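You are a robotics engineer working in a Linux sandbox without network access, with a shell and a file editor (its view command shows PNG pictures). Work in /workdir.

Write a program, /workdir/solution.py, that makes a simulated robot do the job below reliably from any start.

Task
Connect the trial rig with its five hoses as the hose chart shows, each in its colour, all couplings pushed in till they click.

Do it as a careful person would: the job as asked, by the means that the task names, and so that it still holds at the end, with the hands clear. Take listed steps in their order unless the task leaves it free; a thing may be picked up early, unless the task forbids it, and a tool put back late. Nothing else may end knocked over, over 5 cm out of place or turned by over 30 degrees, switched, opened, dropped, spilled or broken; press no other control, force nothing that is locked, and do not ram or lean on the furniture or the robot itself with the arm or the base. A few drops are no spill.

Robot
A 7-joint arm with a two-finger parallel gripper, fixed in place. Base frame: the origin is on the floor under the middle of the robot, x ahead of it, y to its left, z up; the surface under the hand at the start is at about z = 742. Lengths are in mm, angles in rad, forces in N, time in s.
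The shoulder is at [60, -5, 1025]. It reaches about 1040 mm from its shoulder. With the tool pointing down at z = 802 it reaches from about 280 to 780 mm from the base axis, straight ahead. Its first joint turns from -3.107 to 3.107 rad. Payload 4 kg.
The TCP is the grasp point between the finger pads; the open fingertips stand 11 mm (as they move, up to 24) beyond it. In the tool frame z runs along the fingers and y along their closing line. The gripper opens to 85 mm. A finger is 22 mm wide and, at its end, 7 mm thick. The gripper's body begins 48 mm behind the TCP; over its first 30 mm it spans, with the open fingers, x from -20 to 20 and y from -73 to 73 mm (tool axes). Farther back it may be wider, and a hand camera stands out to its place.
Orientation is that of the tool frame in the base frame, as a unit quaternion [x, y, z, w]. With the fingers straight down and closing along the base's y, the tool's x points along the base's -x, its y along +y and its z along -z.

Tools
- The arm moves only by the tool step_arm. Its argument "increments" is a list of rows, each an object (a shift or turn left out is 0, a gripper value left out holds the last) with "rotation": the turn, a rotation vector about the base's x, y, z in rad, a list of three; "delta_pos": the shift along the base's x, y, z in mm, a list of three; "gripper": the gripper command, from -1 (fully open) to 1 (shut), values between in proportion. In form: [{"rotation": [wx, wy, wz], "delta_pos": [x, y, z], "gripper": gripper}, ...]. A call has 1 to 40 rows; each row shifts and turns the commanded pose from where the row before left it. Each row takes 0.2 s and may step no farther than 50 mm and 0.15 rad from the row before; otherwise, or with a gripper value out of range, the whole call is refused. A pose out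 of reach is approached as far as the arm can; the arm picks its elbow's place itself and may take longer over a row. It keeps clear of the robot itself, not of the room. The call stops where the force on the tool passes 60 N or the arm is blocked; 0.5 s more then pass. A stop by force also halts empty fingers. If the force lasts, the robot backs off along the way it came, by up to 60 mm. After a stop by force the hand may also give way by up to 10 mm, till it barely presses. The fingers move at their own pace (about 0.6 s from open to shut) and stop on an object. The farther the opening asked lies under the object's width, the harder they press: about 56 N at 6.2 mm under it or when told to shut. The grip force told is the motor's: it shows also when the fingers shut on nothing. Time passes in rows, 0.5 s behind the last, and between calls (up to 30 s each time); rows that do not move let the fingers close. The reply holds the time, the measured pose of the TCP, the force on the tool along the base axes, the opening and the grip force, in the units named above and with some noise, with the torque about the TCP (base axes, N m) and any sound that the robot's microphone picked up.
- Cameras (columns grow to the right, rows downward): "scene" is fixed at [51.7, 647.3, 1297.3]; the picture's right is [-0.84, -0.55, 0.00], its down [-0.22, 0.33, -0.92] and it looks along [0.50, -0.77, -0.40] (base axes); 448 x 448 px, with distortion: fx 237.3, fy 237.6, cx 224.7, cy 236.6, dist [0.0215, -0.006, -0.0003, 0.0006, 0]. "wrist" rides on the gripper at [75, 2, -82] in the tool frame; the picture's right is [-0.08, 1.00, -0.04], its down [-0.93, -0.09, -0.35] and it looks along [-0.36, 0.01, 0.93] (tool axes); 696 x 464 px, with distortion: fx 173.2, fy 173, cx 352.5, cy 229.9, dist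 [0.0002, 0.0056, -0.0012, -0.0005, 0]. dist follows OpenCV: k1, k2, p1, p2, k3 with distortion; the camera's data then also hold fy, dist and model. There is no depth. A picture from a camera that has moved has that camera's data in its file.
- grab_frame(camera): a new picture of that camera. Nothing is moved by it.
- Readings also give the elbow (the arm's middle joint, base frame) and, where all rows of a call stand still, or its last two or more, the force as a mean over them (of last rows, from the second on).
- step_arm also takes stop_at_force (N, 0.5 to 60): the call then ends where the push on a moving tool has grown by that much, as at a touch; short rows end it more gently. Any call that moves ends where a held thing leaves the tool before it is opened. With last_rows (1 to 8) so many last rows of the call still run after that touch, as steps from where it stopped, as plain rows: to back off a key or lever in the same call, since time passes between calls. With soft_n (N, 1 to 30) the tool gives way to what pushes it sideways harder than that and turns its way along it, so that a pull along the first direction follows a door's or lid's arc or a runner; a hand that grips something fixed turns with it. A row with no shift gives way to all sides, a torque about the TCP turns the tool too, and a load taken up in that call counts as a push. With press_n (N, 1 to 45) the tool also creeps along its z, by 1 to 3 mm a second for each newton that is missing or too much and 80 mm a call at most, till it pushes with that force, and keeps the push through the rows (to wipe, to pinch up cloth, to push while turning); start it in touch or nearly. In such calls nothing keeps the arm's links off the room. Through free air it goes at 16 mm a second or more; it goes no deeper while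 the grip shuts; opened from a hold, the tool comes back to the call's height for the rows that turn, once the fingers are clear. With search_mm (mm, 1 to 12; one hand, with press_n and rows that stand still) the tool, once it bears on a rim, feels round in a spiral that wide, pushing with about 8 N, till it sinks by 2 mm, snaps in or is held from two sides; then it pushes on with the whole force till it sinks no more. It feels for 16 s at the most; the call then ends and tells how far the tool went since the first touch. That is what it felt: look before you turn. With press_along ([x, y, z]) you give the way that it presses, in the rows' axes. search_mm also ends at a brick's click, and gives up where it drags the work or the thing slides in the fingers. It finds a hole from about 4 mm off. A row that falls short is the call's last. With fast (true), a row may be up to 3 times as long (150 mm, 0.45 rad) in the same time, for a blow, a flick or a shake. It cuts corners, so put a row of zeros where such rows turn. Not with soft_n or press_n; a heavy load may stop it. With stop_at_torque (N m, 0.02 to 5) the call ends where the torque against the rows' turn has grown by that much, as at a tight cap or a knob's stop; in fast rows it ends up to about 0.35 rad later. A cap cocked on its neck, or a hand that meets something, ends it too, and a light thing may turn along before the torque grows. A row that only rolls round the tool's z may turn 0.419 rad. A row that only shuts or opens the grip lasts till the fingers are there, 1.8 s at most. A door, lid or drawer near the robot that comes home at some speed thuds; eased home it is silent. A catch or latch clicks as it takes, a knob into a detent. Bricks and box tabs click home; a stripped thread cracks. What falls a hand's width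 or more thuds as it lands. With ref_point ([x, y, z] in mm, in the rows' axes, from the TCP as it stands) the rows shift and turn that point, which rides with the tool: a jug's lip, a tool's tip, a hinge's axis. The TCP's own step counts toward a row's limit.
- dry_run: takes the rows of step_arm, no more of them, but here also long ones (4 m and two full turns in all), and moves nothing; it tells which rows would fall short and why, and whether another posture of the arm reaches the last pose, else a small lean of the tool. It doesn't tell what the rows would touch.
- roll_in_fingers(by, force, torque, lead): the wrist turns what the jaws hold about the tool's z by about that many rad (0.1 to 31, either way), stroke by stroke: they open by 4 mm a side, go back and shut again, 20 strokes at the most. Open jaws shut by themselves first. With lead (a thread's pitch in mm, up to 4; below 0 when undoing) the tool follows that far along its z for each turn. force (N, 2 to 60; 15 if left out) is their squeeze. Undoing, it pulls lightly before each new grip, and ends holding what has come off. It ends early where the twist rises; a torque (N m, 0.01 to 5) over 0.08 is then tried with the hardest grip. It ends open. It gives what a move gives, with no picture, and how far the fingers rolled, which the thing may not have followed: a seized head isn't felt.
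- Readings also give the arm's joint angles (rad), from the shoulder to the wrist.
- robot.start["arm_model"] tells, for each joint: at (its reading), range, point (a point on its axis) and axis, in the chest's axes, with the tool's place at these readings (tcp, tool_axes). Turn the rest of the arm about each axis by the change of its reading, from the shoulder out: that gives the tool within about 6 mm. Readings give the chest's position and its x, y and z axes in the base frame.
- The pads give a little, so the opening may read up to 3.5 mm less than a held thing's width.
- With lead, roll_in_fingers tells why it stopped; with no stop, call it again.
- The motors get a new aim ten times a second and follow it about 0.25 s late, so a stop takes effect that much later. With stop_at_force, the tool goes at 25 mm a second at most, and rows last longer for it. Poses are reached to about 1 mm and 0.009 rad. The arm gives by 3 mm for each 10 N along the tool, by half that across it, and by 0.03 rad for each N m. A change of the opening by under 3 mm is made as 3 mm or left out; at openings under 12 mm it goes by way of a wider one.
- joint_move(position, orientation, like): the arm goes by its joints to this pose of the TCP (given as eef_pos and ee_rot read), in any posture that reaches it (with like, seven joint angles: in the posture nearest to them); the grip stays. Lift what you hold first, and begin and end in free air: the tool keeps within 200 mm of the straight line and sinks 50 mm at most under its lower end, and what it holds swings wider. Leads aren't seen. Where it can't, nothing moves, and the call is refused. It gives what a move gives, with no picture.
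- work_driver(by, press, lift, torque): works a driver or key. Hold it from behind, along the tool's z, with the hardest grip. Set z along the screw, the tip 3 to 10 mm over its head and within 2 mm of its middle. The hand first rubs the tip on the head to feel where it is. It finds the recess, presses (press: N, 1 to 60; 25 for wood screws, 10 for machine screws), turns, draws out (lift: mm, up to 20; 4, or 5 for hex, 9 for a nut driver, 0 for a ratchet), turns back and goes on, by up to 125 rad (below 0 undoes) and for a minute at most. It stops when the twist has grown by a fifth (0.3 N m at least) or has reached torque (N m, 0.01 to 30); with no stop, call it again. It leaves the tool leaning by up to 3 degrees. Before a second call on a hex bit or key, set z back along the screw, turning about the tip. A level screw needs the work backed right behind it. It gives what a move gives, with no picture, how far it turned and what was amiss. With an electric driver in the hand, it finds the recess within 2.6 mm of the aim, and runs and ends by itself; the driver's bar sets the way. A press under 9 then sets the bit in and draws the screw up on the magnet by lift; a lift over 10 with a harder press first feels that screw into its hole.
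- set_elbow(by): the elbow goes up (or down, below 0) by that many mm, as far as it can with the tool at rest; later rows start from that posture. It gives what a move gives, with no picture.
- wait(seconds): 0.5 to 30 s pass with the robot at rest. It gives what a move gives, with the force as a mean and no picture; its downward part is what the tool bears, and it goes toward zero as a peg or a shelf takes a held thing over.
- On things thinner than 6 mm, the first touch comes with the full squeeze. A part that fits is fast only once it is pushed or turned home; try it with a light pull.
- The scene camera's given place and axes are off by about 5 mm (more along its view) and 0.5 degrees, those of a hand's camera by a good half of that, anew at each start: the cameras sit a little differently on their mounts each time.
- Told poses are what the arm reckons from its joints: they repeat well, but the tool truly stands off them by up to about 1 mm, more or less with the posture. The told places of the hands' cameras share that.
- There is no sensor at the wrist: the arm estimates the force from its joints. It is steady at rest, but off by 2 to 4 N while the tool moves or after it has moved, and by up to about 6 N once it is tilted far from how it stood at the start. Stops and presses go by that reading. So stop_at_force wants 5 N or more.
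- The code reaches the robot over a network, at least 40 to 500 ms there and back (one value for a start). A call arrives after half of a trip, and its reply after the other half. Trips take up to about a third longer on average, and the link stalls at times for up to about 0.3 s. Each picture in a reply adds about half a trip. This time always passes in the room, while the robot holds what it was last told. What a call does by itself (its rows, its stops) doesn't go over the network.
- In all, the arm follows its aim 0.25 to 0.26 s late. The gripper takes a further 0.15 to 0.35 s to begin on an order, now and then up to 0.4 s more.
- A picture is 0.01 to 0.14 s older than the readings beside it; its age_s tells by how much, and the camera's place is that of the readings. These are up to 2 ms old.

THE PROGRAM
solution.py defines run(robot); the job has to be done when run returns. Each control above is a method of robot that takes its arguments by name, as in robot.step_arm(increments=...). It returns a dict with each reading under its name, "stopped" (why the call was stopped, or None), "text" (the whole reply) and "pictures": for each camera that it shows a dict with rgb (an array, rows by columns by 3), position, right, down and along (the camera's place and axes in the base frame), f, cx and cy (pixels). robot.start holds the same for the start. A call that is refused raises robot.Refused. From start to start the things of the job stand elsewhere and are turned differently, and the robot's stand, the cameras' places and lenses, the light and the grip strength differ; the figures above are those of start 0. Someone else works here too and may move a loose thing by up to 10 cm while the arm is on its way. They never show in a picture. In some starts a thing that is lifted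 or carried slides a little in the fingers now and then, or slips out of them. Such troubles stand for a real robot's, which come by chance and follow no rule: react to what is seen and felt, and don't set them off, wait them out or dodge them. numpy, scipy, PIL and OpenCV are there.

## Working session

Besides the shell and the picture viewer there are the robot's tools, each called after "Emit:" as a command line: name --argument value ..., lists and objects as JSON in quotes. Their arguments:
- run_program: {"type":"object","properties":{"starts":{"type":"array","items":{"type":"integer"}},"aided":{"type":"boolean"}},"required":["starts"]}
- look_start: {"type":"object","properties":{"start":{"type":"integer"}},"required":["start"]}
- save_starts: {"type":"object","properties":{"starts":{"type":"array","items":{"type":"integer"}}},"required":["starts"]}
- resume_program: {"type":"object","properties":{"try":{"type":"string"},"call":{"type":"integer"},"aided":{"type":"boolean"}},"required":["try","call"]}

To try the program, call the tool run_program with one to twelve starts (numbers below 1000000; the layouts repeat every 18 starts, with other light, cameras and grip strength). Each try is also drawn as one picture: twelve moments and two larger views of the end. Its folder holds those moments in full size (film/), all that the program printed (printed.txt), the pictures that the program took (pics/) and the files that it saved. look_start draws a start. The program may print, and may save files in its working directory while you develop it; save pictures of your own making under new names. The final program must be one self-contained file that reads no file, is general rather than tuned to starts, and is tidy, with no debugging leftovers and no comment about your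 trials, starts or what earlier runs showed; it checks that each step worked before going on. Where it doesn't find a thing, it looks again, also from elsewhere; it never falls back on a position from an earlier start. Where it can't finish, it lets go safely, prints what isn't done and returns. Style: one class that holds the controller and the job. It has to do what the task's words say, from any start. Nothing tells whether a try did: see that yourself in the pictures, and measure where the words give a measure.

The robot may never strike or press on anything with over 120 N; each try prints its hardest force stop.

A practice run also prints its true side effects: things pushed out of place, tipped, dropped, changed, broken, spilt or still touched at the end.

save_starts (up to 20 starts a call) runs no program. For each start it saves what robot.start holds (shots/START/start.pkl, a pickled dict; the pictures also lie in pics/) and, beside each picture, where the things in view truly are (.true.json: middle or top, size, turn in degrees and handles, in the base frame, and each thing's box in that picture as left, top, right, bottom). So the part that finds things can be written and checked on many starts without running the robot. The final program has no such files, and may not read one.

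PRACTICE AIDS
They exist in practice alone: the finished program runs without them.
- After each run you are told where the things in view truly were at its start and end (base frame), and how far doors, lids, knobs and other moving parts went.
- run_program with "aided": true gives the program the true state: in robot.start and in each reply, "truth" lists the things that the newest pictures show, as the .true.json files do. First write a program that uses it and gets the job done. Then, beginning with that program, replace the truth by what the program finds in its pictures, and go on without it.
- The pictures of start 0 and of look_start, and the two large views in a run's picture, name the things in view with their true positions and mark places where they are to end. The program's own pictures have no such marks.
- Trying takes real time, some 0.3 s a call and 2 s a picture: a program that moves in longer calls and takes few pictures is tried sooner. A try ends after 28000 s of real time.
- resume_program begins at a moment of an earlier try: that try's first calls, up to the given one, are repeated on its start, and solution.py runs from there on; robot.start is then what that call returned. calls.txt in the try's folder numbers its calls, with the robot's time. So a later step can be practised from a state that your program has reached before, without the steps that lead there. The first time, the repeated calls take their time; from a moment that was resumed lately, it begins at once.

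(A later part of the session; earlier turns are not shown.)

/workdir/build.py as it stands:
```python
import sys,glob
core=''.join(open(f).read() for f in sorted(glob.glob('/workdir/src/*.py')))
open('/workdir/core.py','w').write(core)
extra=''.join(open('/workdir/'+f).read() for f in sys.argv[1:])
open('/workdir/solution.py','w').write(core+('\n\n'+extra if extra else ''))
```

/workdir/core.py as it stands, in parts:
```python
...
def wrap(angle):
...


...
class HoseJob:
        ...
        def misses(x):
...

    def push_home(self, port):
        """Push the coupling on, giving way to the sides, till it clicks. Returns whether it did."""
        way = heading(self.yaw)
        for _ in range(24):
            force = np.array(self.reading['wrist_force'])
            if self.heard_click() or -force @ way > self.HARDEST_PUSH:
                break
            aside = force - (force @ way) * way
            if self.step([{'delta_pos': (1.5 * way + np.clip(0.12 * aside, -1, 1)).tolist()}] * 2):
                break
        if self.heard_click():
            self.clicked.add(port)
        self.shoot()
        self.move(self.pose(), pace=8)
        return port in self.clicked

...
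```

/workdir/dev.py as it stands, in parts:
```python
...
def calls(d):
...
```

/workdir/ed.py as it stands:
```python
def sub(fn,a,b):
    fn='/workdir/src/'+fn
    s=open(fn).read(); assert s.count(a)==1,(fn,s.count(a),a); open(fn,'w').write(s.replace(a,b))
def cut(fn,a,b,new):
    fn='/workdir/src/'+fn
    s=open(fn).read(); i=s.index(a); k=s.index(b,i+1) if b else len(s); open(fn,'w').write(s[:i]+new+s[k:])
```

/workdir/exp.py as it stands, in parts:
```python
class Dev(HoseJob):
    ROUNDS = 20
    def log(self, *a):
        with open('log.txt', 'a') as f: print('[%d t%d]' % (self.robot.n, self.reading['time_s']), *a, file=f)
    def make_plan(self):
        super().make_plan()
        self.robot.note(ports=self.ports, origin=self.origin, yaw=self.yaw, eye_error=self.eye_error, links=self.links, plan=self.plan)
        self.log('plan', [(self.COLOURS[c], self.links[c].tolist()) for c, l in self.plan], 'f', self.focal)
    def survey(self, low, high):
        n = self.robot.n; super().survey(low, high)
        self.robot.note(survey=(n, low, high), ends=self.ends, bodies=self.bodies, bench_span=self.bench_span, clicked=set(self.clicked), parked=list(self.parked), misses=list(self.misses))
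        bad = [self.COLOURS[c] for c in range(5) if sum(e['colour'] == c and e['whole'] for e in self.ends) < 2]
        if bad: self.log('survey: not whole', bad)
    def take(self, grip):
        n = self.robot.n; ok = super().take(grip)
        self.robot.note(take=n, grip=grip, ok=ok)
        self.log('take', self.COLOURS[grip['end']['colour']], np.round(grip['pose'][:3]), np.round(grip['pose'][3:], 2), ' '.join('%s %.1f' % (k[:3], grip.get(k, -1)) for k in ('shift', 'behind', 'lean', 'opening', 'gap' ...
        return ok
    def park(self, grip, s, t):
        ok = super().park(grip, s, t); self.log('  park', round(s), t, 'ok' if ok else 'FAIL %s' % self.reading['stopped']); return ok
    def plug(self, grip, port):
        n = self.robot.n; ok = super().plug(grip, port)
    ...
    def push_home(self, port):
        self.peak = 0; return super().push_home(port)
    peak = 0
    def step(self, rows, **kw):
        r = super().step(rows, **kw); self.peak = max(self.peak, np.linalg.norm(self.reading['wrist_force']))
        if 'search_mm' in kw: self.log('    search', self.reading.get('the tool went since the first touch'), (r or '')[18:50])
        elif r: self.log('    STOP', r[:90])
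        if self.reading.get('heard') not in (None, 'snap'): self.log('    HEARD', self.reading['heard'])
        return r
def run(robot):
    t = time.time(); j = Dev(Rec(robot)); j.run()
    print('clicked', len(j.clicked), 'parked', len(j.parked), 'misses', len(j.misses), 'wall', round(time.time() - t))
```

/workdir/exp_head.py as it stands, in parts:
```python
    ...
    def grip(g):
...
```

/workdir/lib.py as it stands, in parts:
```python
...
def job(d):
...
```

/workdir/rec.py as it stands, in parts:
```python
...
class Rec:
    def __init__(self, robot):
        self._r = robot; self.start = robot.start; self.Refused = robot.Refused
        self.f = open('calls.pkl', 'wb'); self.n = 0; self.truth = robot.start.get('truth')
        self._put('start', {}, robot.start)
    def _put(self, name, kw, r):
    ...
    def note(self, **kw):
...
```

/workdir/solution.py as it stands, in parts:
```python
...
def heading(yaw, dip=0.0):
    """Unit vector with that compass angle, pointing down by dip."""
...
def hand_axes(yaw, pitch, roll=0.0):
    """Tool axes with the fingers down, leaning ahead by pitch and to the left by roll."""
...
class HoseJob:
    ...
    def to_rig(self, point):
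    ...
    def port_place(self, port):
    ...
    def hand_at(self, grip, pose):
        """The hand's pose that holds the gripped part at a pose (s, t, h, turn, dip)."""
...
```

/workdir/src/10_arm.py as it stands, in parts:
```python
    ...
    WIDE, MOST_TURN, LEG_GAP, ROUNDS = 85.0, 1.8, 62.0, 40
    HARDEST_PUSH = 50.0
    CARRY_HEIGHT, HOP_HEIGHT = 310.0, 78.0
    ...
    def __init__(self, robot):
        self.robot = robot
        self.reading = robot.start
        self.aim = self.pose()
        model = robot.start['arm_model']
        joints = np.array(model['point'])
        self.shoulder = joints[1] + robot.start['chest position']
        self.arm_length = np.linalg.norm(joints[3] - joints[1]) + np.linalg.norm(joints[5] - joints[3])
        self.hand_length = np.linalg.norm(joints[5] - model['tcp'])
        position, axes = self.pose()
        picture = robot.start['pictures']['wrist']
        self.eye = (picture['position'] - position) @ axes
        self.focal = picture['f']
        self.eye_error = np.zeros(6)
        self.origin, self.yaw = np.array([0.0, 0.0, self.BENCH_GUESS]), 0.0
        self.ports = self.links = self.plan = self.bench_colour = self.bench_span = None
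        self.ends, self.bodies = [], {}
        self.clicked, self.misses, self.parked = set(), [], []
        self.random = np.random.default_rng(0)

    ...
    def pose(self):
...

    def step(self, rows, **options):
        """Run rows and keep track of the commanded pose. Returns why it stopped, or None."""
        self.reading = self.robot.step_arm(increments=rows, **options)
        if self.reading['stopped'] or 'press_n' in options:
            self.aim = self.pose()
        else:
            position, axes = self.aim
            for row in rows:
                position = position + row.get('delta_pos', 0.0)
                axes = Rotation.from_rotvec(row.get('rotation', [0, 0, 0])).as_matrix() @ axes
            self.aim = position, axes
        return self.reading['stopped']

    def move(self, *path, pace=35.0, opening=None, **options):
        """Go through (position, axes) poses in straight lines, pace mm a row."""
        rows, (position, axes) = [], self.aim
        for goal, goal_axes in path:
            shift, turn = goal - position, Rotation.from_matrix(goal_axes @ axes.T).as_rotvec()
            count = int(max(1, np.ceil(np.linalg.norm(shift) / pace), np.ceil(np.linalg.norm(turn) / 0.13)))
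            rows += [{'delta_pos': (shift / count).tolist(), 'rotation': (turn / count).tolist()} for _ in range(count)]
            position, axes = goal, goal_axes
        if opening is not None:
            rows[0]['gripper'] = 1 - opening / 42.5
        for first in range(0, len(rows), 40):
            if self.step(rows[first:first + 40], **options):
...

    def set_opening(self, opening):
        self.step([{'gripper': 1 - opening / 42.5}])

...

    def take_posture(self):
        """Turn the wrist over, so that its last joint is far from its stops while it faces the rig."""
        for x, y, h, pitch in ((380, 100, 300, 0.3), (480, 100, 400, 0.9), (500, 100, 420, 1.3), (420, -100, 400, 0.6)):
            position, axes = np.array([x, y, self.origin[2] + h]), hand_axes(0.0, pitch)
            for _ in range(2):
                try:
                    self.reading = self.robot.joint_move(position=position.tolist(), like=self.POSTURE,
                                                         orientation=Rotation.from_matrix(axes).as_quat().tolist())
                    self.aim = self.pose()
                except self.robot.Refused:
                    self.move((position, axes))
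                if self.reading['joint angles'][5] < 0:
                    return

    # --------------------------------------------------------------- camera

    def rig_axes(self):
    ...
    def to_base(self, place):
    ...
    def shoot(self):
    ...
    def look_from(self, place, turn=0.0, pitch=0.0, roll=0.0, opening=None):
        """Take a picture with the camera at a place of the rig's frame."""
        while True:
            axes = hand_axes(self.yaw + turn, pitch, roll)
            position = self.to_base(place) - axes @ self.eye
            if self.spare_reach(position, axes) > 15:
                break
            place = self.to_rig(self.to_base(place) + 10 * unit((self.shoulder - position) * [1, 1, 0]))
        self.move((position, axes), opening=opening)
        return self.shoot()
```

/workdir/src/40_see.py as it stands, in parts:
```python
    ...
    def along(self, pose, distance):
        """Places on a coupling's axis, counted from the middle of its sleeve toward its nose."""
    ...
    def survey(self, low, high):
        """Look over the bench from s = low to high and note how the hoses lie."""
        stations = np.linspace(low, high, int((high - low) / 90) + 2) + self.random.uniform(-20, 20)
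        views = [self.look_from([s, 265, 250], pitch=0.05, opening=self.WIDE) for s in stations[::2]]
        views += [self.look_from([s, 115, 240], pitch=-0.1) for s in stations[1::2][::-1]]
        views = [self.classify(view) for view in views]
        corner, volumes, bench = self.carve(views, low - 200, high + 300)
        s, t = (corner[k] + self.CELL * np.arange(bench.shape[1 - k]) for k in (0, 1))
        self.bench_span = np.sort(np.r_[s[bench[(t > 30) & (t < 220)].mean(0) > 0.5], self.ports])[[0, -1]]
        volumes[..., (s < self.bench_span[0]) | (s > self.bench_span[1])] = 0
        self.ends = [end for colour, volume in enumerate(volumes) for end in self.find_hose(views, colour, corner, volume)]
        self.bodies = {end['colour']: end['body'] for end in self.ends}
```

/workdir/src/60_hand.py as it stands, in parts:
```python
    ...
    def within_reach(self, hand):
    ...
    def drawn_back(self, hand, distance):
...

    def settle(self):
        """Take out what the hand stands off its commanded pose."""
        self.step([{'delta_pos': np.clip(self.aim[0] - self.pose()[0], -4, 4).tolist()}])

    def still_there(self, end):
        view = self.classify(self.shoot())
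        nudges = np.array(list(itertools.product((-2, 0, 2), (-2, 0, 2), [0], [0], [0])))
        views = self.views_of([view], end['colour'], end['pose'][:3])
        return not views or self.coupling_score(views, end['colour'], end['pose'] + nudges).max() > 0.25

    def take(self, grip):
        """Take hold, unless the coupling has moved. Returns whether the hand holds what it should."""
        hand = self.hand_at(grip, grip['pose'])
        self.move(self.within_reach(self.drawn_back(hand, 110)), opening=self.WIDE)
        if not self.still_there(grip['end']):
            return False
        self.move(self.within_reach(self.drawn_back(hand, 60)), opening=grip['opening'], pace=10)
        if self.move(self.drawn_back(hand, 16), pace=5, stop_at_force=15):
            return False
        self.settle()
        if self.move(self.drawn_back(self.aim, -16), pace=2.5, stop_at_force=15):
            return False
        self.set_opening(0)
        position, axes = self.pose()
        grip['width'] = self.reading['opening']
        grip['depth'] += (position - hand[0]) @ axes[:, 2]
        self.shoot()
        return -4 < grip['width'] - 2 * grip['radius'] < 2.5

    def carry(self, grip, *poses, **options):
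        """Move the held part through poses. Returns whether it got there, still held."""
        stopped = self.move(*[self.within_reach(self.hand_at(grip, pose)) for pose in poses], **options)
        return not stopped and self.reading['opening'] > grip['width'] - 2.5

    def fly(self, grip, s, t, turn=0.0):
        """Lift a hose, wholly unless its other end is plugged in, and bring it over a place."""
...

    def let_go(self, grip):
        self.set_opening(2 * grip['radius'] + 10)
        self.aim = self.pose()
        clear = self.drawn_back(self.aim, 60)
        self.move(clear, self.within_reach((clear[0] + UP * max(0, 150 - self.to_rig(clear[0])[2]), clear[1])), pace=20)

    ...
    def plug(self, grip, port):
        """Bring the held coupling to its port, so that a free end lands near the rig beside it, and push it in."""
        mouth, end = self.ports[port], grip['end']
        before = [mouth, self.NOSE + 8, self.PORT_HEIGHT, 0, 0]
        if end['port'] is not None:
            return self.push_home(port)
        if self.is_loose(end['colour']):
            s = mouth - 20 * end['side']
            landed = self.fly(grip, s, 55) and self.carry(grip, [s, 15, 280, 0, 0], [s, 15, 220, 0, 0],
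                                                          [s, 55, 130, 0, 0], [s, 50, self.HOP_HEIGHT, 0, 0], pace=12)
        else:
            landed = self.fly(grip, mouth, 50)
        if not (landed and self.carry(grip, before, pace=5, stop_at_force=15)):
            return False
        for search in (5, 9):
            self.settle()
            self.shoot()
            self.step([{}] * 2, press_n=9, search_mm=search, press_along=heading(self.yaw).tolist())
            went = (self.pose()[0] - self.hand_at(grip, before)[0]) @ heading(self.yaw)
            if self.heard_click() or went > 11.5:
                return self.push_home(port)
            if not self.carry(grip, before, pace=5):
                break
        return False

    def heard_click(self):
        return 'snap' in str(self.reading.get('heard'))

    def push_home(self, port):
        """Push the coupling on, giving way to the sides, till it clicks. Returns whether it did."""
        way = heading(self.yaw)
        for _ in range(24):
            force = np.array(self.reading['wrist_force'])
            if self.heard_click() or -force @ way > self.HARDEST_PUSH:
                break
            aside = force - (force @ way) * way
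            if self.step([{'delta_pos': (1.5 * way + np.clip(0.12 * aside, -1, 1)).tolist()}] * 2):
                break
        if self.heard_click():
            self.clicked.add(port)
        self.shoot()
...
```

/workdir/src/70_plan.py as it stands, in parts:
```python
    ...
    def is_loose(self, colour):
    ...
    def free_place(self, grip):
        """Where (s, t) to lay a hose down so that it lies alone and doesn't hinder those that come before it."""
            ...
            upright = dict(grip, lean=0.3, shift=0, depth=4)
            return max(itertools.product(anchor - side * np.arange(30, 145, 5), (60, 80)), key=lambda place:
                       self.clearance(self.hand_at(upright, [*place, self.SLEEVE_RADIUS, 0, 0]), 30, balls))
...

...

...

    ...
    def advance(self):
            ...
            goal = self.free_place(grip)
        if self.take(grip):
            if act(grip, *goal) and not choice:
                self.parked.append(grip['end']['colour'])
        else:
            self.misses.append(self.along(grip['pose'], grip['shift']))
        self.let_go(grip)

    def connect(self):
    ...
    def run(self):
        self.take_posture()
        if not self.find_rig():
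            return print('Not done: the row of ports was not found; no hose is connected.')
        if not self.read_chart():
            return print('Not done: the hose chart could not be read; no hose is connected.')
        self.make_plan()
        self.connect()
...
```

```bash
cd /workdir && python3 - <<'E'
from lib import *
j,cs=job('runs/011_start13')
k=0
for c in cs:
    if 'text' in c[3] and 'reach' in c[3]['text']:
        print(c[0],[l for l in c[3]['text'].split('\n') if 'reach' in l]); k+=1
        if k>2: break
from ed import *
cut('10_arm.py','    def step(self','    def set_opening','''    def step(self, rows, **options):
        """Run rows and keep track of the commanded pose. Returns whether they ran to their end."""
        self.reading = self.robot.step_arm(increments=rows, **options)
        arrived = not self.reading['stopped'] and 'out of reach' not in self.reading['text']
        position, axes = self.aim
        for row in rows:
            position = position + row.get('delta_pos', 0.0)
            axes = Rotation.from_rotvec(row.get('rotation', [0, 0, 0])).as_matrix() @ axes
        self.aim = (position, axes) if arrived and 'press_n' not in options else self.pose()
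        return arrived

    def move(self, *path, pace=35.0, opening=None, **options):
        """Go through (position, axes) poses in straight lines, pace mm a row. Returns whether the hand got there."""
        rows, (position, axes) = [], self.aim
        for goal, goal_axes in path:
            shift, turn = goal - position, Rotation.from_matrix(goal_axes @ axes.T).as_rotvec()
            count = int(max(1, np.ceil(np.linalg.norm(shift) / pace), np.ceil(np.linalg.norm(turn) / 0.13)))
            rows += [{'delta_pos': (shift / count).tolist(), 'rotation': (turn / count).tolist()} for _ in range(count)]
            position, axes = goal, goal_axes
        if opening is not None:
            rows[0]['gripper'] = 1 - opening / 42.5
        return all(self.step(rows[first:first + 40], **options) for first in range(0, len(rows), 40))

''')
sub('60_hand.py',"if self.move(self.drawn_back(hand, 16)","if not self.move(self.drawn_back(hand, 16)")
sub('60_hand.py',"if self.move(self.drawn_back(self.aim, -16)","if not self.move(self.drawn_back(self.aim, -16)")
sub('60_hand.py',"""stopped = self.move(*[self.within_reach(self.hand_at(grip, pose)) for pose in poses], **options)
        return not stopped and""","""arrived = self.move(*[self.within_reach(self.hand_at(grip, pose)) for pose in poses], **options)
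        return arrived and""")
s=open('src/60_hand.py').read().replace('self.push_home(port)','self.push_home(grip, port)'); open('src/60_hand.py','w').write(s)
cut('60_hand.py','    def push_home',None,'''    def push_home(self, grip, port):
        """Push the coupling on till it clicks. Returns whether it did.

        The hand gives way to the sides and is turned against the arm's sag, since a tilted nose wedges in the bore.
        If the coupling doesn't go in, the hand nods a little and pushes harder.
        """
        way, mouth = heading(self.yaw), self.to_base(self.port_place(port))
        nods = (0.03, 0.06, 0.03, 0.0, -0.03, -0.06, -0.03, 0.0)
        for push, nod in [(6, 0)] * 2 + [(30, 0)] * 10 + [(32, nod) for nod in nods] + [(45, nod) for nod in nods]:
            if self.heard_click():
                break
            (position, axes), force = self.pose(), np.array(self.reading['wrist_force'])
            turn = Rotation.from_matrix(hand_axes(self.yaw, grip['lean'] + nod) @ axes.T).as_rotvec().clip(-0.07, 0.07)
            aside = force - (force @ way) * way
            shift = np.clip(0.4 * (push + force @ way), -3, 3) * way + np.clip(0.15 * aside, -1.5, 1.5)
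            self.step([{'delta_pos': (shift + np.cross(turn, position - mouth)).tolist(), 'rotation': turn.tolist()}])
        if self.heard_click():
            self.clicked.add(port)
        self.move(self.pose(), pace=8)
        return port in self.clicked
''')
E
cat > mkres.py <<'E'
# mkres.py run call expfile : solution.py for resume_program
import sys,pickle,base64,os
from dev import *
cs=calls('runs/'+sys.argv[1]); S={}
for c in cs:
    if c[1]=='note' and c[0]<=int(sys.argv[2]): S.update(c[2])
for k in ('survey','take','plug','ok','port'): S.pop(k,None)
open('state.py','w').write('import base64\nSTATE=pickle.loads(base64.b64decode(%r))\n'%base64.b64encode(pickle.dumps(S)).decode()+'''
def resumed(cls, robot):
    j = cls(Rec(robot))
    for k, v in STATE.items(): setattr(j, k, v)
    j.robot.note(**{k: v for k, v in STATE.items()})
    return j
''')
os.system('python3 build.py rec.py state.py '+' '.join(sys.argv[3:]))
E
cat dev.py; python3 - <<'E'
from dev import *
cs=calls('runs/011_start8')
print([ (c[0],c[1],list(c[3].get('pictures',{})), 'arm_model' in c[3]) for c in cs if 293<=c[0]<=297])
E
sed -n 290,300p runs/011_start8/calls.txt | cut -c1-150
```

```text
94 ['out of reach, approached as far as the arm can: row 17 (row 17: joint 6, 7 at its end (1 is at the shoulder); short by 10.0 mm and 0.0 rad)']
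124 ['out of reach, approached as far as the arm can: row 8 (row 8: joint 7 at its end (1 is at the shoulder); short by 11.0 mm and 0.0 rad)']
144 ['out of reach, approached as far as the arm can: row 4 (row 4: joint 6, 7 at its end (1 is at the shoulder); short by 12.0 mm and 0.017 rad)']
import numpy as np, cv2, json, pickle, glob
class Cam:
    def __init__(s,p):
        s.rgb=np.asarray(p['rgb']); s.pos=np.array(p['position'],float)
        s.R=np.array([p['right'],p['down'],p['along']],float)
        s.K=np.array([[p['f'],0,p['cx']],[0,p.get('fy',p['f']),p['cy']],[0,0,1.]]); s.d=np.array(p.get('dist',np.zeros(5)),float)
    def proj(s,P):
        P=np.asarray(P,float); q=(P-s.pos)@s.R.T
        z=np.maximum(q[...,2],1e-3); x=q[...,0]/z; y=q[...,1]/z; r2=np.minimum(x*x+y*y,6); k1,k2,p1,p2,k3=s.d
        g=1+k1*r2+k2*r2*r2
        return np.stack([s.K[0,0]*(x*g+2*p1*x*y+p2*(r2+2*x*x))+s.K[0,2], s.K[1,1]*(y*g+p1*(r2+2*y*y)+2*p2*x*y)+s.K[1,2]],-1)
    def ray(s,uv):
        uv=np.asarray(uv,float)
        n=cv2.undistortPointsIter(uv.reshape(-1,1,2),s.K,s.d,None,None,(3,50,1e-8)).reshape(-1,2)
        v=np.c_[n,np.ones(len(n))]@s.R; v/=np.linalg.norm(v,axis=1,keepdims=True)
        return v.reshape(uv.shape[:-1]+(3,))
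    def onz(s,uv,z):
        v=s.ray(uv); return s.pos+v*((z-s.pos[2])/v[...,2:3])
    def sample(s,P):
        uv=s.proj(P).astype(np.float32); return cv2.remap(s.rgb,uv[...,0],uv[...,1],cv2.INTER_CUBIC)
def load(fn):
    p=json.load(open(fn.replace('.png','.json'))); p['rgb']=cv2.imread(fn)[...,::-1].copy(); return p
def tri(cs,uvs):
    A=np.zeros((3,3));b=np.zeros(3)
    for c,uv in zip(cs,uvs):
        v=c.ray(uv); M=np.eye(3)-np.outer(v,v); A+=M;b+=M@c.pos
    P=np.linalg.solve(A,b); return P,[np.round(c.proj(P)-uv,1) for c,uv in zip(cs,uvs)]
def save(fn,rgb): cv2.imwrite(fn,np.ascontiguousarray(rgb[...,::-1]))
def sheet(ims,cols,fn='v/a.png',scale=1.0,labels=None):
    ims=[cv2.resize(np.ascontiguousarray(m),None,fx=scale,fy=scale,interpolation=cv2.INTER_AREA if scale<1 else cv2.INTER_CUBIC) for m in ims]
    H=max(m.shape[0] for m in ims);W=max(m.shape[1] for m in ims)
    rows=(len(ims)+cols-1)//cols; out=np.zeros((rows*H,cols*W,3),np.uint8)
    for i,m in enumerate(ims):
        if m.ndim==2: m=np.dstack([m]*3)
        m=np.ascontiguousarray(m); cv2.putText(m,str(labels[i] if labels else i),(4,16),0,0.5,(255,255,0),1)
        out[i//cols*H:i//cols*H+m.shape[0],i%cols*W:i%cols*W+m.shape[1]]=m
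    save(fn,out)
def calls(d):
    out=[]
    with open(d+'/calls.pkl','rb') as f:
        while True:
            try: out.append(pickle.load(f))
            except Exception: break
    return out
def pic(r,cam='wrist'):
    p=dict(r['pictures'][cam]); p['rgb']=cv2.imdecode(p['rgb'],1); return p
class FakeRobot:
    def __init__(s,cs):
        s.start=dict(cs[0][3]); s.start['pictures']={k:pic(cs[0][3],k) for k in cs[0][3]['pictures']}
[(293, 'step_arm', [], False), (294, 'step_arm', [], False), (295, 'step_arm', [], False), (296, 'grab_frame', ['wrist'], False), (297, 'step_arm', [], False)]
290 545.0 s grab_frame
291 549.9 s step_arm
292 553.0 s step_arm
293 558.5 s step_arm
294 561.2 s step_arm
295 562.2 s step_arm
296 562.4 s grab_frame
297 577.4 s step_arm
298 578.5 s step_arm
299 579.6 s step_arm
300 580.7 s step_arm
```

```bash
cd /workdir && cat > mkres.py <<'E'
# mkres.py run call expfile... : solution.py for resume_program
import sys,pickle,base64,os
from lib import *
j,cs=job('runs/'+sys.argv[1]); S={k:v for k,v in vars(j).items() if k not in('robot','reading','aim')}
for c in cs:
    if c[1]=='note' and c[0]<=int(sys.argv[2]): S.update(c[2])
for k in ('survey','take','plug','ok','port'): S.pop(k,None)
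st=dict(cs[0][3]); st['pictures']={'wrist':{k:v for k,v in st['pictures']['wrist'].items() if k!='rgb'}}; st.pop('truth',0)
open('state.py','w').write('import base64\nSTATE,START=pickle.loads(base64.b64decode(%r))\n'%base64.b64encode(pickle.dumps((S,st))).decode()+'''
def resumed(cls, robot):
    now = robot.start
    START['pictures']['wrist']['rgb'] = np.zeros((4, 4, 3), np.uint8)
    j = cls(Rec(robot, START))
    for k, v in STATE.items(): setattr(j, k, v)
    j.reading = now; j.aim = j.pose()
    j.robot.note(**{k: STATE[k] for k in ('ports', 'origin', 'yaw', 'eye_error', 'links', 'plan')})
    return j
''')
os.system('python3 build.py rec.py state.py '+' '.join(sys.argv[3:]))
E
python3 - <<'E'
s=open('rec.py').read()
s=s.replace("def __init__(self, robot):","def __init__(self, robot, start=None):").replace("self.start = robot.start;","self.start = start or robot.start;").replace("self._put('start', {}, robot.start)","self._put('start', {}, self.start)")
open('rec.py','w').write(s)
s=open('exp.py').read()
i=s.index('def run(robot)')
s=s[:i]
s=s.replace("r = super().step(rows, **kw); self.peak","ok = super().step(rows, **kw); r = self.reading['stopped'] or (not ok and 'SHORT ' + str(self.reading['joint angles'])); self.peak").replace("        return r\n","        return ok\n")
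open('devc.py','w').write(s)
open('exp.py','w').write('''def run(robot):
    t = time.time(); j = Dev(Rec(robot))
    try: j.run()
    except KeyboardInterrupt: print('aborted')
    print('clicked', len(j.clicked), 'parked', len(j.parked), 'misses', len(j.misses), 'wall', round(time.time() - t))
''')
E
cat > e1.py <<'E'
def run(robot):
    j = resumed(Dev, robot)
    port = int(np.abs(j.ports - j.to_rig(j.pose()[0])[0]).argmin())
    j.step([{}] * 2, press_n=9, search_mm=5, press_along=heading(j.yaw).tolist())
    print(port, j.push_home(j.grip, port), j.robot.n)
E
python3 build.py && python3 mkres.py 011_start8 296 devc.py e1.py
```

```text
(no output)
```

Emit:
resume_program --try "011_start8" --call 296 --aided true

```text
start 8: the program crashed; ended at 581 s after 1 calls; force stops 0; side effects: tr green b is still touched; picture: runs/012_start8/film.png
truly, at the start (base frame, mm): yellow hose middle [366.0, 406.0, 751.0]; yellow coupling middle [453.0, 452.0, 755.0], turned -80.0 degrees; yellow coupling middle [467.0, 408.0, 755.0], turned -72.0 degrees; green hose middle [328.0, 301.0, 756.0]; green coupling middle [419.0, 308.0, 756.0], turned 105.0 degrees; green coupling middle [418.0, 275.0, 757.0], turned 63.0 degrees; red hose middle [414.0, 139.0, 751.0]; red coupling middle [496.0, 200.0, 755.0], turned -71.0 degrees; red coupling middle [516.0, 143.0, 755.0], turned -71.0 degrees; blue hose middle [437.0, -58.0, 753.0]; blue coupling middle [490.0, 26.0, 755.0], turned -50.0 degrees; blue coupling middle [529.0, -13.0, 755.0], turned -48.0 degrees; white hose middle [467.0, -89.0, 753.0]; white coupling middle [566.0, -87.0, 756.0], turned -105.0 degrees; white coupling middle [558.0, -121.0, 755.0], turned -92.0 degrees
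truly, at the end (base frame, mm): yellow hose middle [364.0, 512.0, 751.0]; yellow coupling middle [467.0, 547.0, 755.0], turned -88.0 degrees; yellow coupling middle [453.0, 451.0, 755.0], turned -107.0 degrees; green hose middle [435.0, 325.0, 774.0]; green coupling middle [526.0, 292.0, 756.0], turned 90.0 degrees; green coupling middle [537.0, 357.0, 786.0], turned 95.0 degrees; red hose middle [436.0, -210.0, 751.0]; red coupling middle [535.0, -175.0, 755.0], turned -87.0 degrees; red coupling middle [531.0, -256.0, 755.0], turned -99.0 degrees; blue hose middle [459.0, 312.0, 772.0]; blue coupling middle [538.0, 410.0, 787.0], turned -83.0 degrees; blue coupling middle [555.0, 233.0, 786.0], turned -85.0 degrees; white hose middle [478.0, -59.0, 751.0]; white coupling middle [573.0, -81.0, 755.0], turned -122.0 degrees; white coupling middle [560.0, -115.0, 755.0], turned -107.0 degrees
Traceback (most recent call last):
  File "solution.py", line 1013, in run
    print(port, j.push_home(j.grip, port), j.robot.n)
                ~~~~~~~~~~~^^^^^^^^^^^^^^
TypeError: Dev.push_home() takes 2 positional arguments but 3 were given
```

```bash
cd /workdir && sed -i 's/def push_home(self, port):/def push_home(self, grip, port):/; s/super().push_home(port)/super().push_home(grip, port)/' devc.py && python3 mkres.py 011_start8 296 devc.py e1.py
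```

```text
(no output)
```

Emit:
resume_program --try "011_start8" --call 296 --aided true

```text
start 8: the program ran to its end; ended at 593 s after 17 calls; force stops 0; side effects: tr green b is still touched; picture: runs/013_start8/film.png
truly, at the start (base frame, mm): yellow hose middle [366.0, 406.0, 751.0]; yellow coupling middle [453.0, 452.0, 755.0], turned -80.0 degrees; yellow coupling middle [467.0, 408.0, 755.0], turned -72.0 degrees; green hose middle [328.0, 301.0, 756.0]; green coupling middle [419.0, 308.0, 756.0], turned 105.0 degrees; green coupling middle [418.0, 275.0, 757.0], turned 63.0 degrees; red hose middle [414.0, 139.0, 751.0]; red coupling middle [496.0, 200.0, 755.0], turned -71.0 degrees; red coupling middle [516.0, 143.0, 755.0], turned -71.0 degrees; blue hose middle [437.0, -58.0, 753.0]; blue coupling middle [490.0, 26.0, 755.0], turned -50.0 degrees; blue coupling middle [529.0, -13.0, 755.0], turned -48.0 degrees; white hose middle [467.0, -89.0, 753.0]; white coupling middle [566.0, -87.0, 756.0], turned -105.0 degrees; white coupling middle [558.0, -121.0, 755.0], turned -92.0 degrees
truly, at the end (base frame, mm): yellow hose middle [364.0, 512.0, 751.0]; yellow coupling middle [467.0, 547.0, 755.0], turned -88.0 degrees; yellow coupling middle [453.0, 451.0, 755.0], turned -107.0 degrees; green hose middle [441.0, 324.0, 773.0]; green coupling middle [532.0, 291.0, 756.0], turned 90.0 degrees; green coupling middle [543.0, 357.0, 786.0], turned 95.0 degrees; red hose middle [436.0, -210.0, 751.0]; red coupling middle [535.0, -175.0, 755.0], turned -87.0 degrees; red coupling middle [531.0, -256.0, 755.0], turned -99.0 degrees; blue hose middle [459.0, 312.0, 772.0]; blue coupling middle [538.0, 410.0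, 787.0], turned -83.0 degrees; blue coupling middle [555.0, 233.0, 786.0], turned -85.0 degrees; white hose middle [478.0, -59.0, 751.0]; white coupling middle [573.0, -81.0, 755.0], turned -122.0 degrees; white coupling middle [560.0, -115.0, 755.0], turned -107.0 degrees
2 True 17
```

```bash
cd /workdir; python3 sh2.py 013_start8 1 40
```

```text
1 [147.9  21.4  39.9] [ 0.029  0.219 -0.03 ] F [-1  0  0] M [-0.3   0.22 -0.15] ([147.6, 17.2, 38.4], 88, np.float64(1.7))  it sank and bear
2 [147.1  21.2  38.1] [ 0.005  0.285 -0.002] F [0 5 4] M [-0.37  0.24 -0.12] ([146.6, 17.2, 37.4], 92, np.float64(-0.3))  
3 [146.9  21.1  37.8] [-0.002  0.3    0.005] F [-2  4  1] M [-0.39  0.38 -0.15] ([146.6, 17.2, 37.4], 92, np.float64(-0.3))  
4 [146.9  21.2  37.9] [-0.002  0.297 -0.003] F [0 8 2] M [-0.44  0.3  -0.22] ([146.6, 17.2, 37.4], 92, np.float64(-0.3))  
5 [146.9  21.1  37.9] [ 0.     0.295 -0.006] F [ 1 13  4] M [-0.51  0.34 -0.26] ([146.6, 17.2, 37.4], 92, np.float64(-0.3))  
6 [147.1  21.   37.9] [ 0.002  0.295 -0.004] F [ 2 18  5] M [-0.44  0.32 -0.26] ([146.6, 17.2, 37.4], 92, np.float64(-0.3))  
7 [147.1  20.1  38.1] [0.007 0.296 0.003] F [ 2 22  6] M [-0.36  0.42 -0.2 ] ([146.7, 16.2, 37.4], 92, np.float64(-0.3))  
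8 [146.9  20.   38.2] [-0.001  0.293  0.001] F [ 4 25  5] M [-0.38  0.08 -0.09] ([146.7, 16.2, 37.4], 92, np.float64(-0.3))  
9 [146.9  19.8  38.1] [0.001 0.299 0.   ] F [ 3 28  6] M [-0.59  0.35 -0.27] ([146.7, 16.2, 37.4], 92, np.float64(-0.3))  
10 [146.9  19.7  38.2] [-0.001  0.293  0.001] F [ 3 28  4] M [-0.55  0.17 -0.14] ([146.7, 16.2, 37.4], 92, np.float64(-0.3))  
11 [146.9  19.8  38.1] [-0.001  0.297  0.002] F [ 3 29  3] M [-0.6   0.14 -0.15] ([146.7, 16.2, 37.4], 92, np.float64(-0.3))  
12 [146.9  19.7  38. ] [-0.002  0.301 -0.008] F [ 4 28  4] M [-0.68 -0.03 -0.14] ([146.7, 16.2, 37.4], 92, np.float64(-0.3))  
13 [147.1  18.3  38. ] [0.008 0.296 0.005] F [ 2 27  1] M [-0.55  0.17 -0.07] ([146.9, 14.2, 37.4], 92, np.float64(0.7))  
14 [147.3  16.7  37.7] [0.003 0.314 0.003] F [ 1 27  2] M [-0.85  0.19  0.09] ([147.0, 13.2, 37.4], 92, np.float64(-0.3))  
15 [147.2  16.8  37.3] [-0.002  0.362  0.002] F [ 1 31  3] M [-0.71  0.33 -0.01] ([147.0, 13.2, 37.4], 92, np.float64(-0.3))  
16 [147.2  15.4  37.6] [-0.001  0.348 -0.004] F [ 2 30  0] M [-0.15 -0.05 -0.06] ([147.0, 12.2, 37.4], 92, np.float64(-0.3)) snap 
17 [147.3  15.1  37.7] [ 0.001  0.346 -0.004] F [-3  0 -1] M [-0.07  0.42 -0.15] ([147.1, 11.2, 37.4], 92, np.float64(-0.3))  
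```

```bash
cd /workdir && cat > t13.py <<'E'
from lib import *
import glob
for d in sorted(sum([glob.glob('runs/%s_*'%a) for a in sys.argv[1:]],[])):
    j,cs=job(d); out=[]
    C=[c for c in cs if c[1]!='note']
    for i,c in enumerate(C):
        if 'search_mm' in c[2]:
            r=[x for x in C[i-2:i] if 'eef_pos' in x[3]][-1][3]; T=[t for t in C[i-1][3].get('truth') or [] if 'coupl' in t['name']]
            R=Rotation.from_quat(r['ee_rot']).as_matrix(); p=np.array(r['eef_pos'])+19*R[:,2]
            t=min(T,key=lambda t:np.linalg.norm(t['centre']-p))
            q=j.to_rig(np.array(t['centre'])); k=np.abs(j.ports-q[0]).argmin()
            out.append('p%d tilt%d ds%.1f h%.1f t%.0f %.0fs'%(k,t['tilt'],q[0]-j.ports[k],q[2],q[1],c[3]['time_s']-r['time_s']))
    print(d[5:],' | '.join(out))
E
python3 t13.py 010 011
```

```text
010_start0 
010_start2 
010_start9 p4 tilt89 ds1.7 h36.9 t24 6s | p5 tilt87 ds1.3 h39.9 t23 18s | p2 tilt98 ds1.5 h35.9 t21 10s | p0 tilt88 ds-0.1 h36.9 t23 6s
011_start0 p4 tilt90 ds-1.1 h38.2 t32 19s | p1 tilt90 ds-1.6 h38.2 t31 19s | p2 tilt90 ds-0.1 h39.2 t32 13s | p5 tilt85 ds-0.6 h39.2 t32 19s
011_start13 
011_start2 p4 tilt92 ds-0.8 h39.7 t31 18s | p1 tilt56 ds-0.8 h31.7 t33 9s | p1 tilt90 ds-0.8 h38.7 t33 18s | p2 tilt90 ds-0.5 h39.7 t32 18s | p5 tilt87 ds0.3 h39.7 t32 14s | p0 tilt91 ds-0.4 h38.7 t32 18s
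011_start4 p1 tilt93 ds-0.3 h38.0 t34 12s | p4 tilt90 ds-0.0 h38.0 t33 14s | p2 tilt90 ds-0.4 h37.0 t32 18s | p5 tilt86 ds2.8 h38.0 t32 8s
011_start8 p4 tilt90 ds-0.5 h37.4 t33 11s | p1 tilt90 ds0.3 h37.4 t33 11s | p2 tilt92 ds-0.8 h38.4 t33 15s
011_start9 p4 tilt90 ds1.2 h38.2 t32 8s | p1 tilt90 ds1.4 h39.2 t33 19s | p2 tilt91 ds1.5 h38.2 t33 8s | p5 tilt90 ds2.4 h39.2 t32 16s | p0 tilt90 ds0.5 h38.2 t31 18s
```

```bash
cd /workdir && python3 - <<'E'
from ed import *
cut('60_hand.py','    def push_home',None,'''    def push_home(self, grip, port):
        """Push the coupling on till it clicks. Returns whether it did.

        The hand gives way to the sides and is turned against the arm's sag, since a tilted nose wedges in the bore.
        Whenever the coupling sticks, the hand nods a little farther, and in the end it pushes harder.
        """
        way, mouth = heading(self.yaw), self.to_base(self.port_place(port))
        nods = 0.03 * np.array([0, -1, -2, -1, 0, 1, 2, 3, 4, 3, 1, -1, -3, -4, -3, -1])
        stages = [(5, 0)] * 2 + [(push, nod) for push in self.PUSHES for nod in nods]
        for _ in range(70):
            if self.heard_click() or not stages:
                break
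            (position, axes), (push, nod), force = self.pose(), stages[0], np.array(self.reading['wrist_force'])
            turn = Rotation.from_matrix(hand_axes(self.yaw, grip['lean'] + nod) @ axes.T).as_rotvec().clip(-0.07, 0.07)
            aside = force - (force @ way) * way
            shift = np.clip(0.5 * (push + force @ way), -4, 4) * way + np.clip(0.2 * aside, -1.5, 1.5)
            self.step([{'delta_pos': (shift + np.cross(turn, position - mouth)).tolist(), 'rotation': turn.tolist()}])
            if (self.pose()[0] - position - np.cross(turn, position - mouth)) @ way < 0.5 and -force @ way > 0.8 * push - 5:
                stages.pop(0)
        if self.heard_click():
            self.clicked.add(port)
        self.move(self.pose(), pace=8)
        return port in self.clicked
''')
sub('10_arm.py','HARDEST_PUSH = 50.0','PUSHES = (35.0, 45.0)')
E
cat > e2.py <<'E'
def run(robot):
    j = resumed(Dev, robot); g = j.grip
    def mate():
        T = [t for t in j.reading['truth'] if t['name'] == 'yellow coupling']
        t = max(T, key=lambda t: np.linalg.norm(t['centre'] - j.pose()[0]))
        return '%s/%d' % (np.round(j.to_rig(np.array(t['centre']))).astype(int).tolist(), (t['yaw'] - np.degrees(j.yaw)) % 180 - 90)
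    def go(*p, pace=12): j.carry(g, list(p) + [0] * (5 - len(p)), pace=pace); return mate()
    j.fly(g, -20, 55)
    robot.grab_frame(camera='scene')
    for s in (-20, -60, -100):
        o = [go(s, 15, 300, pace=20), go(s, 15, 220), go(s, 55, 130), go(s, 50, 78), go(s, 34, 38.5, pace=6), go(0, 34, 38.5, pace=6)]
        print(s, *o)
        go(0, 50, 78)
    go(0, 34, 38.5, pace=6)
    p, A = j.aim; c = j.to_base([0, 34, 38.5])
    for roll in (0.4, 0.8, 0, -0.4, -0.8, 0):
        R = Rotation.from_rotvec(roll * heading(j.yaw)).as_matrix()
        ok = j.move((c + R @ (p - c), R @ A), pace=5); print('roll', roll, ok, mate())
E
python3 mkres.py 011_start9 334 devc.py e2.py
```

```text
(no output)
```

Emit:
resume_program --try "011_start9" --call 334 --aided true

```text
start 9: the program ran to its end; ended at 635 s after 30 calls; force stops 0; side effects: none; picture: runs/014_start9/film.png
truly, at the start (base frame, mm): yellow hose middle [349.0, 542.0, 743.0]; yellow coupling middle [446.0, 546.0, 748.0], turned -102.0 degrees; yellow coupling middle [442.0, 519.0, 748.0], turned -91.0 degrees; green hose middle [320.0, 408.0, 743.0]; green coupling middle [421.0, 404.0, 748.0], turned -110.0 degrees; green coupling middle [401.0, 347.0, 748.0], turned -110.0 degrees; red hose middle [298.0, 234.0, 743.0]; red coupling middle [393.0, 283.0, 748.0], turned -80.0 degrees; red coupling middle [396.0, 199.0, 748.0], turned -90.0 degrees; blue hose middle [307.0, 93.0, 749.0]; blue coupling middle [392.0, 129.0, 750.0], turned 125.0 degrees; blue coupling middle [398.0, 104.0, 748.0], turned 83.0 degrees; white hose middle [382.0, -10.0, 743.0]; white coupling middle [472.0, 33.0, 748.0], turned -83.0 degrees; white coupling middle [484.0, -22.0,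 748.0], turned -80.0 degrees
truly, at the end (base frame, mm): yellow hose middle [349.0, 542.0, 743.0]; yellow coupling middle [446.0, 546.0, 748.0], turned -102.0 degrees; yellow coupling middle [442.0, 519.0, 748.0], turned -91.0 degrees; green hose middle [430.0, 394.0, 767.0]; green coupling middle [511.0, 489.0, 778.0], turned -85.0 degrees; green coupling middle [525.0, 313.0, 778.0], turned -86.0 degrees; blue hose middle [307.0, 93.0, 749.0]
-20 [59, 75, 8]/-5 [59, 75, 8]/-5 [59, 75, 8]/-5 [59, 75, 8]/-5 [59, 75, 8]/-5 [59, 75, 8]/-5
-60 [59, 75, 8]/-5 [59, 75, 8]/-5 [59, 75, 8]/-5 [59, 75, 8]/-5 [59, 75, 8]/-5 [59, 75, 8]/-5
-100 [59, 75, 8]/-5 [59, 75, 8]/-5 [59, 75, 8]/-5 [59, 75, 8]/-5 [59, 75, 8]/-5 [59, 75, 8]/-5
roll 0.4 True [59, 75, 8]/-5
roll 0.8 True [59, 75, 8]/-5
roll 0 True [59, 75, 8]/-5
roll -0.4 True [59, 75, 8]/-5
roll -0.8 False [59, 75, 8]/-5
roll 0 True [59, 75, 8]/-5
```

```bash
cd /workdir && python3 - <<'E'
from ed import *
cut('10_arm.py','    def take_posture','    # ----','''    def take_posture(self):
        """Turn the wrist over if need be, so that its last joint is far from its stops while it faces the rig."""
        for x, y, h, pitch in ((400, 100, 360, 0.4), (480, 100, 400, 0.9), (500, 100, 420, 1.3), (420, -100, 400, 0.6)):
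            position, axes = np.array([x, y, self.origin[2] + h]), hand_axes(0.0, pitch)
            for _ in range(2):
                *_, twist, bend, _ = self.reading['joint angles']
                if bend < 0 or np.cos(twist) < 0:
                    return
                try:
                    self.reading = self.robot.joint_move(position=position.tolist(), like=self.POSTURE,
                                                         orientation=Rotation.from_matrix(axes).as_quat().tolist())
                    self.aim = self.pose()
                except self.robot.Refused:
                    self.move((position, axes))

''')
sub('10_arm.py',"""        arrived = not self.reading['stopped']""","""        self.click_heard |= 'snap' in str(self.reading.get('heard'))
        arrived = not self.reading['stopped']""")
sub('10_arm.py',"""        self.random =""","""        self.click_heard = self.doubted = False
        self.random =""")
cut('60_hand.py','    def settle','    def still_there','''    def settle(self):
        """Take out what the hand stands off its commanded pose."""
        goal = self.aim[0]
        for _ in range(2):
            self.step([{'delta_pos': np.clip(goal - self.pose()[0], -4, 4).tolist()}])

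''')
sub('60_hand.py',"""        self.move(self.within_reach(self.drawn_back(hand, 110)), opening=self.WIDE)
        if not self.still_there(grip['end']):
            return False
""","""        self.take_posture()
        self.move(self.within_reach(self.drawn_back(hand, 110)), opening=self.WIDE)
        self.doubted = not self.doubted and not self.still_there(grip['end'])
        if self.doubted:
            return False
""")
sub('60_hand.py',"""        self.shoot()
        return -4""","""        return -4""")
cut('60_hand.py','    def carry','    def let_go','''    def holds(self, grip):
        return self.reading['opening'] > grip['width'] - 2.5

    def carry(self, grip, *poses, **options):
        """Move the held part through poses. Returns whether it got there, still held."""
        return self.move(*[self.within_reach(self.hand_at(grip, pose)) for pose in poses], **options) and self.holds(grip)

    def fly(self, grip, s, t, turn=0.0):
        """Lift a hose, wholly unless its other end is plugged in, and bring it over a place."""
        position, axes = self.pose()
        now = np.r_[0, 0, 0, wrap(np.arctan2(-axes[0, 1], axes[1, 1]) - self.yaw), 0]
        now[:3] = (position - self.hand_at(grip, now)[0]) @ self.rig_axes().T
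        clear = [[now[0], max(now[1], 45), now[2] + 8, now[3], 0],
                 [now[0], max(now[1], 55), max(now[2] + 10, self.HOP_HEIGHT), now[3], 0]]
        if any(end['colour'] == grip['end']['colour'] and end['port'] is not None for end in self.ends):
            return self.carry(grip, *clear, [s, t, self.HOP_HEIGHT, turn, 0], pace=16, stop_at_force=14)
        if not self.carry(grip, *clear, [now[0], np.clip(now[1], 55, 110), self.CARRY_HEIGHT, now[3], 0], pace=16):
            return False
        self.take_posture()
        return self.carry(grip, [s, t, self.CARRY_HEIGHT, turn, 0], pace=20)

''')
sub('60_hand.py',"""            self.shoot()
            self.step([{}]""","""            self.step([{}]""")
cut('60_hand.py','    def heard_click','    def push_home','')
s=open('src/60_hand.py').read().replace('self.heard_click()','self.click_heard'); open('src/60_hand.py','w').write(s)
sub('60_hand.py',"""        if self.click_heard:
            self.clicked.add(port)
        self.move(self.pose(), pace=8)
        return port in self.clicked
""","""        self.move(self.pose(), pace=8)
        return True
""")
sub('60_hand.py',"Push the coupling on till it clicks. Returns whether it did.","Push the coupling on till it clicks.")
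sub('70_plan.py',"""        if self.take(grip):
            if act(grip, *goal) and not choice:
                self.parked.append(grip['end']['colour'])
        else:
            self.misses.append(self.along(grip['pose'], grip['shift']))
        self.let_go(grip)
""","""        self.click_heard = False
        taken = self.take(grip)
        if not (taken and act(grip, *goal)):
            self.misses.append(self.along(grip['pose'], grip['shift']))
            if taken and choice and self.holds(grip):
                self.park(grip, *self.free_place(grip))
        elif not choice:
            self.parked.append(grip['end']['colour'])
        self.let_go(grip)
        if choice and self.click_heard:
            self.clicked.update(goal)
""")
sub('40_see.py',"""        stations = np.linspace""","""        self.take_posture()
        stations = np.linspace""")
sub('70_plan.py',"(60, 80)), key","(30, 45)), key")
s=open('devc.py').read()
s=s.replace("'ok' if ok else 'FAIL %s' % self.reading['stopped']); return ok\n    def push_home","'ok' if self.click_heard else 'FAIL %s' % self.reading['stopped'], self.robot.n - self.n0); return ok\n    def push_home").replace("self.peak = 0; return","self.peak = 0; self.n0 = self.robot.n; return").replace("    peak = 0\n","    peak = n0 = fails = 0\n    MAXF = 4\n")
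s=s.replace("*a, file=f)\n","*a, file=f)\n        self.fails += 'FAIL' in str(a)\n")
s=s.replace("        n = self.robot.n; super().survey","        if self.fails >= self.MAXF or len(self.parked) > 10: raise KeyboardInterrupt\n        n = self.robot.n; super().survey").replace("ROUNDS = 20","ROUNDS = 26")
open('devc.py','w').write(s)
E
cat > e3.py <<'E'
class Dev(Dev):
    did = False
    def plug(j, g, port):
        if port == 0 and not j.did and j.is_loose(0):
            j.did = True
            def mate():
                T = [t for t in j.reading['truth'] if t['name'] == 'yellow coupling']
                if len(T) < 2:
                    T = [t for t in j.robot.grab_frame(camera='scene')['truth'] if t['name'] == 'yellow coupling']
                if not T: return '-'
                t = max(T, key=lambda t: np.linalg.norm(t['centre'] - j.pose()[0]))
                return '%s/%d' % (np.round(j.to_rig(np.array(t['centre']))).astype(int).tolist(), (t['yaw'] - np.degrees(j.yaw)) % 180 - 90)
            def go(*p, pace=12): j.carry(g, list(p) + [0] * (5 - len(p)), pace=pace); return mate()
            j.fly(g, -20, 55)
            for s in (-20, -60, -100):
                o = [go(s, 15, 300, pace=20), go(s, 15, 220), go(s, 55, 130), go(s, 50, 78), go(s, 34, 38.5, pace=6), go(0, 34, 38.5, pace=6)]
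                j.log('LAND', s, *o)
                go(0, 50, 78)
            go(0, 34, 38.5, pace=6)
            p, A = j.aim; c = j.to_base([0, 34, 38.5]); o = []
            for roll in (0.4, 0.8, 0, -0.4, 0):
                R = Rotation.from_rotvec(roll * heading(j.yaw)).as_matrix()
                ok = j.move((c + R @ (p - c), R @ A), pace=5); o += [roll, ok, mate()]
            j.log('ROLL', *o)
        return super().plug(g, port)
E
python3 build.py rec.py devc.py e3.py exp.py && python3 -c "import solution"
```

```text
(no output)
```

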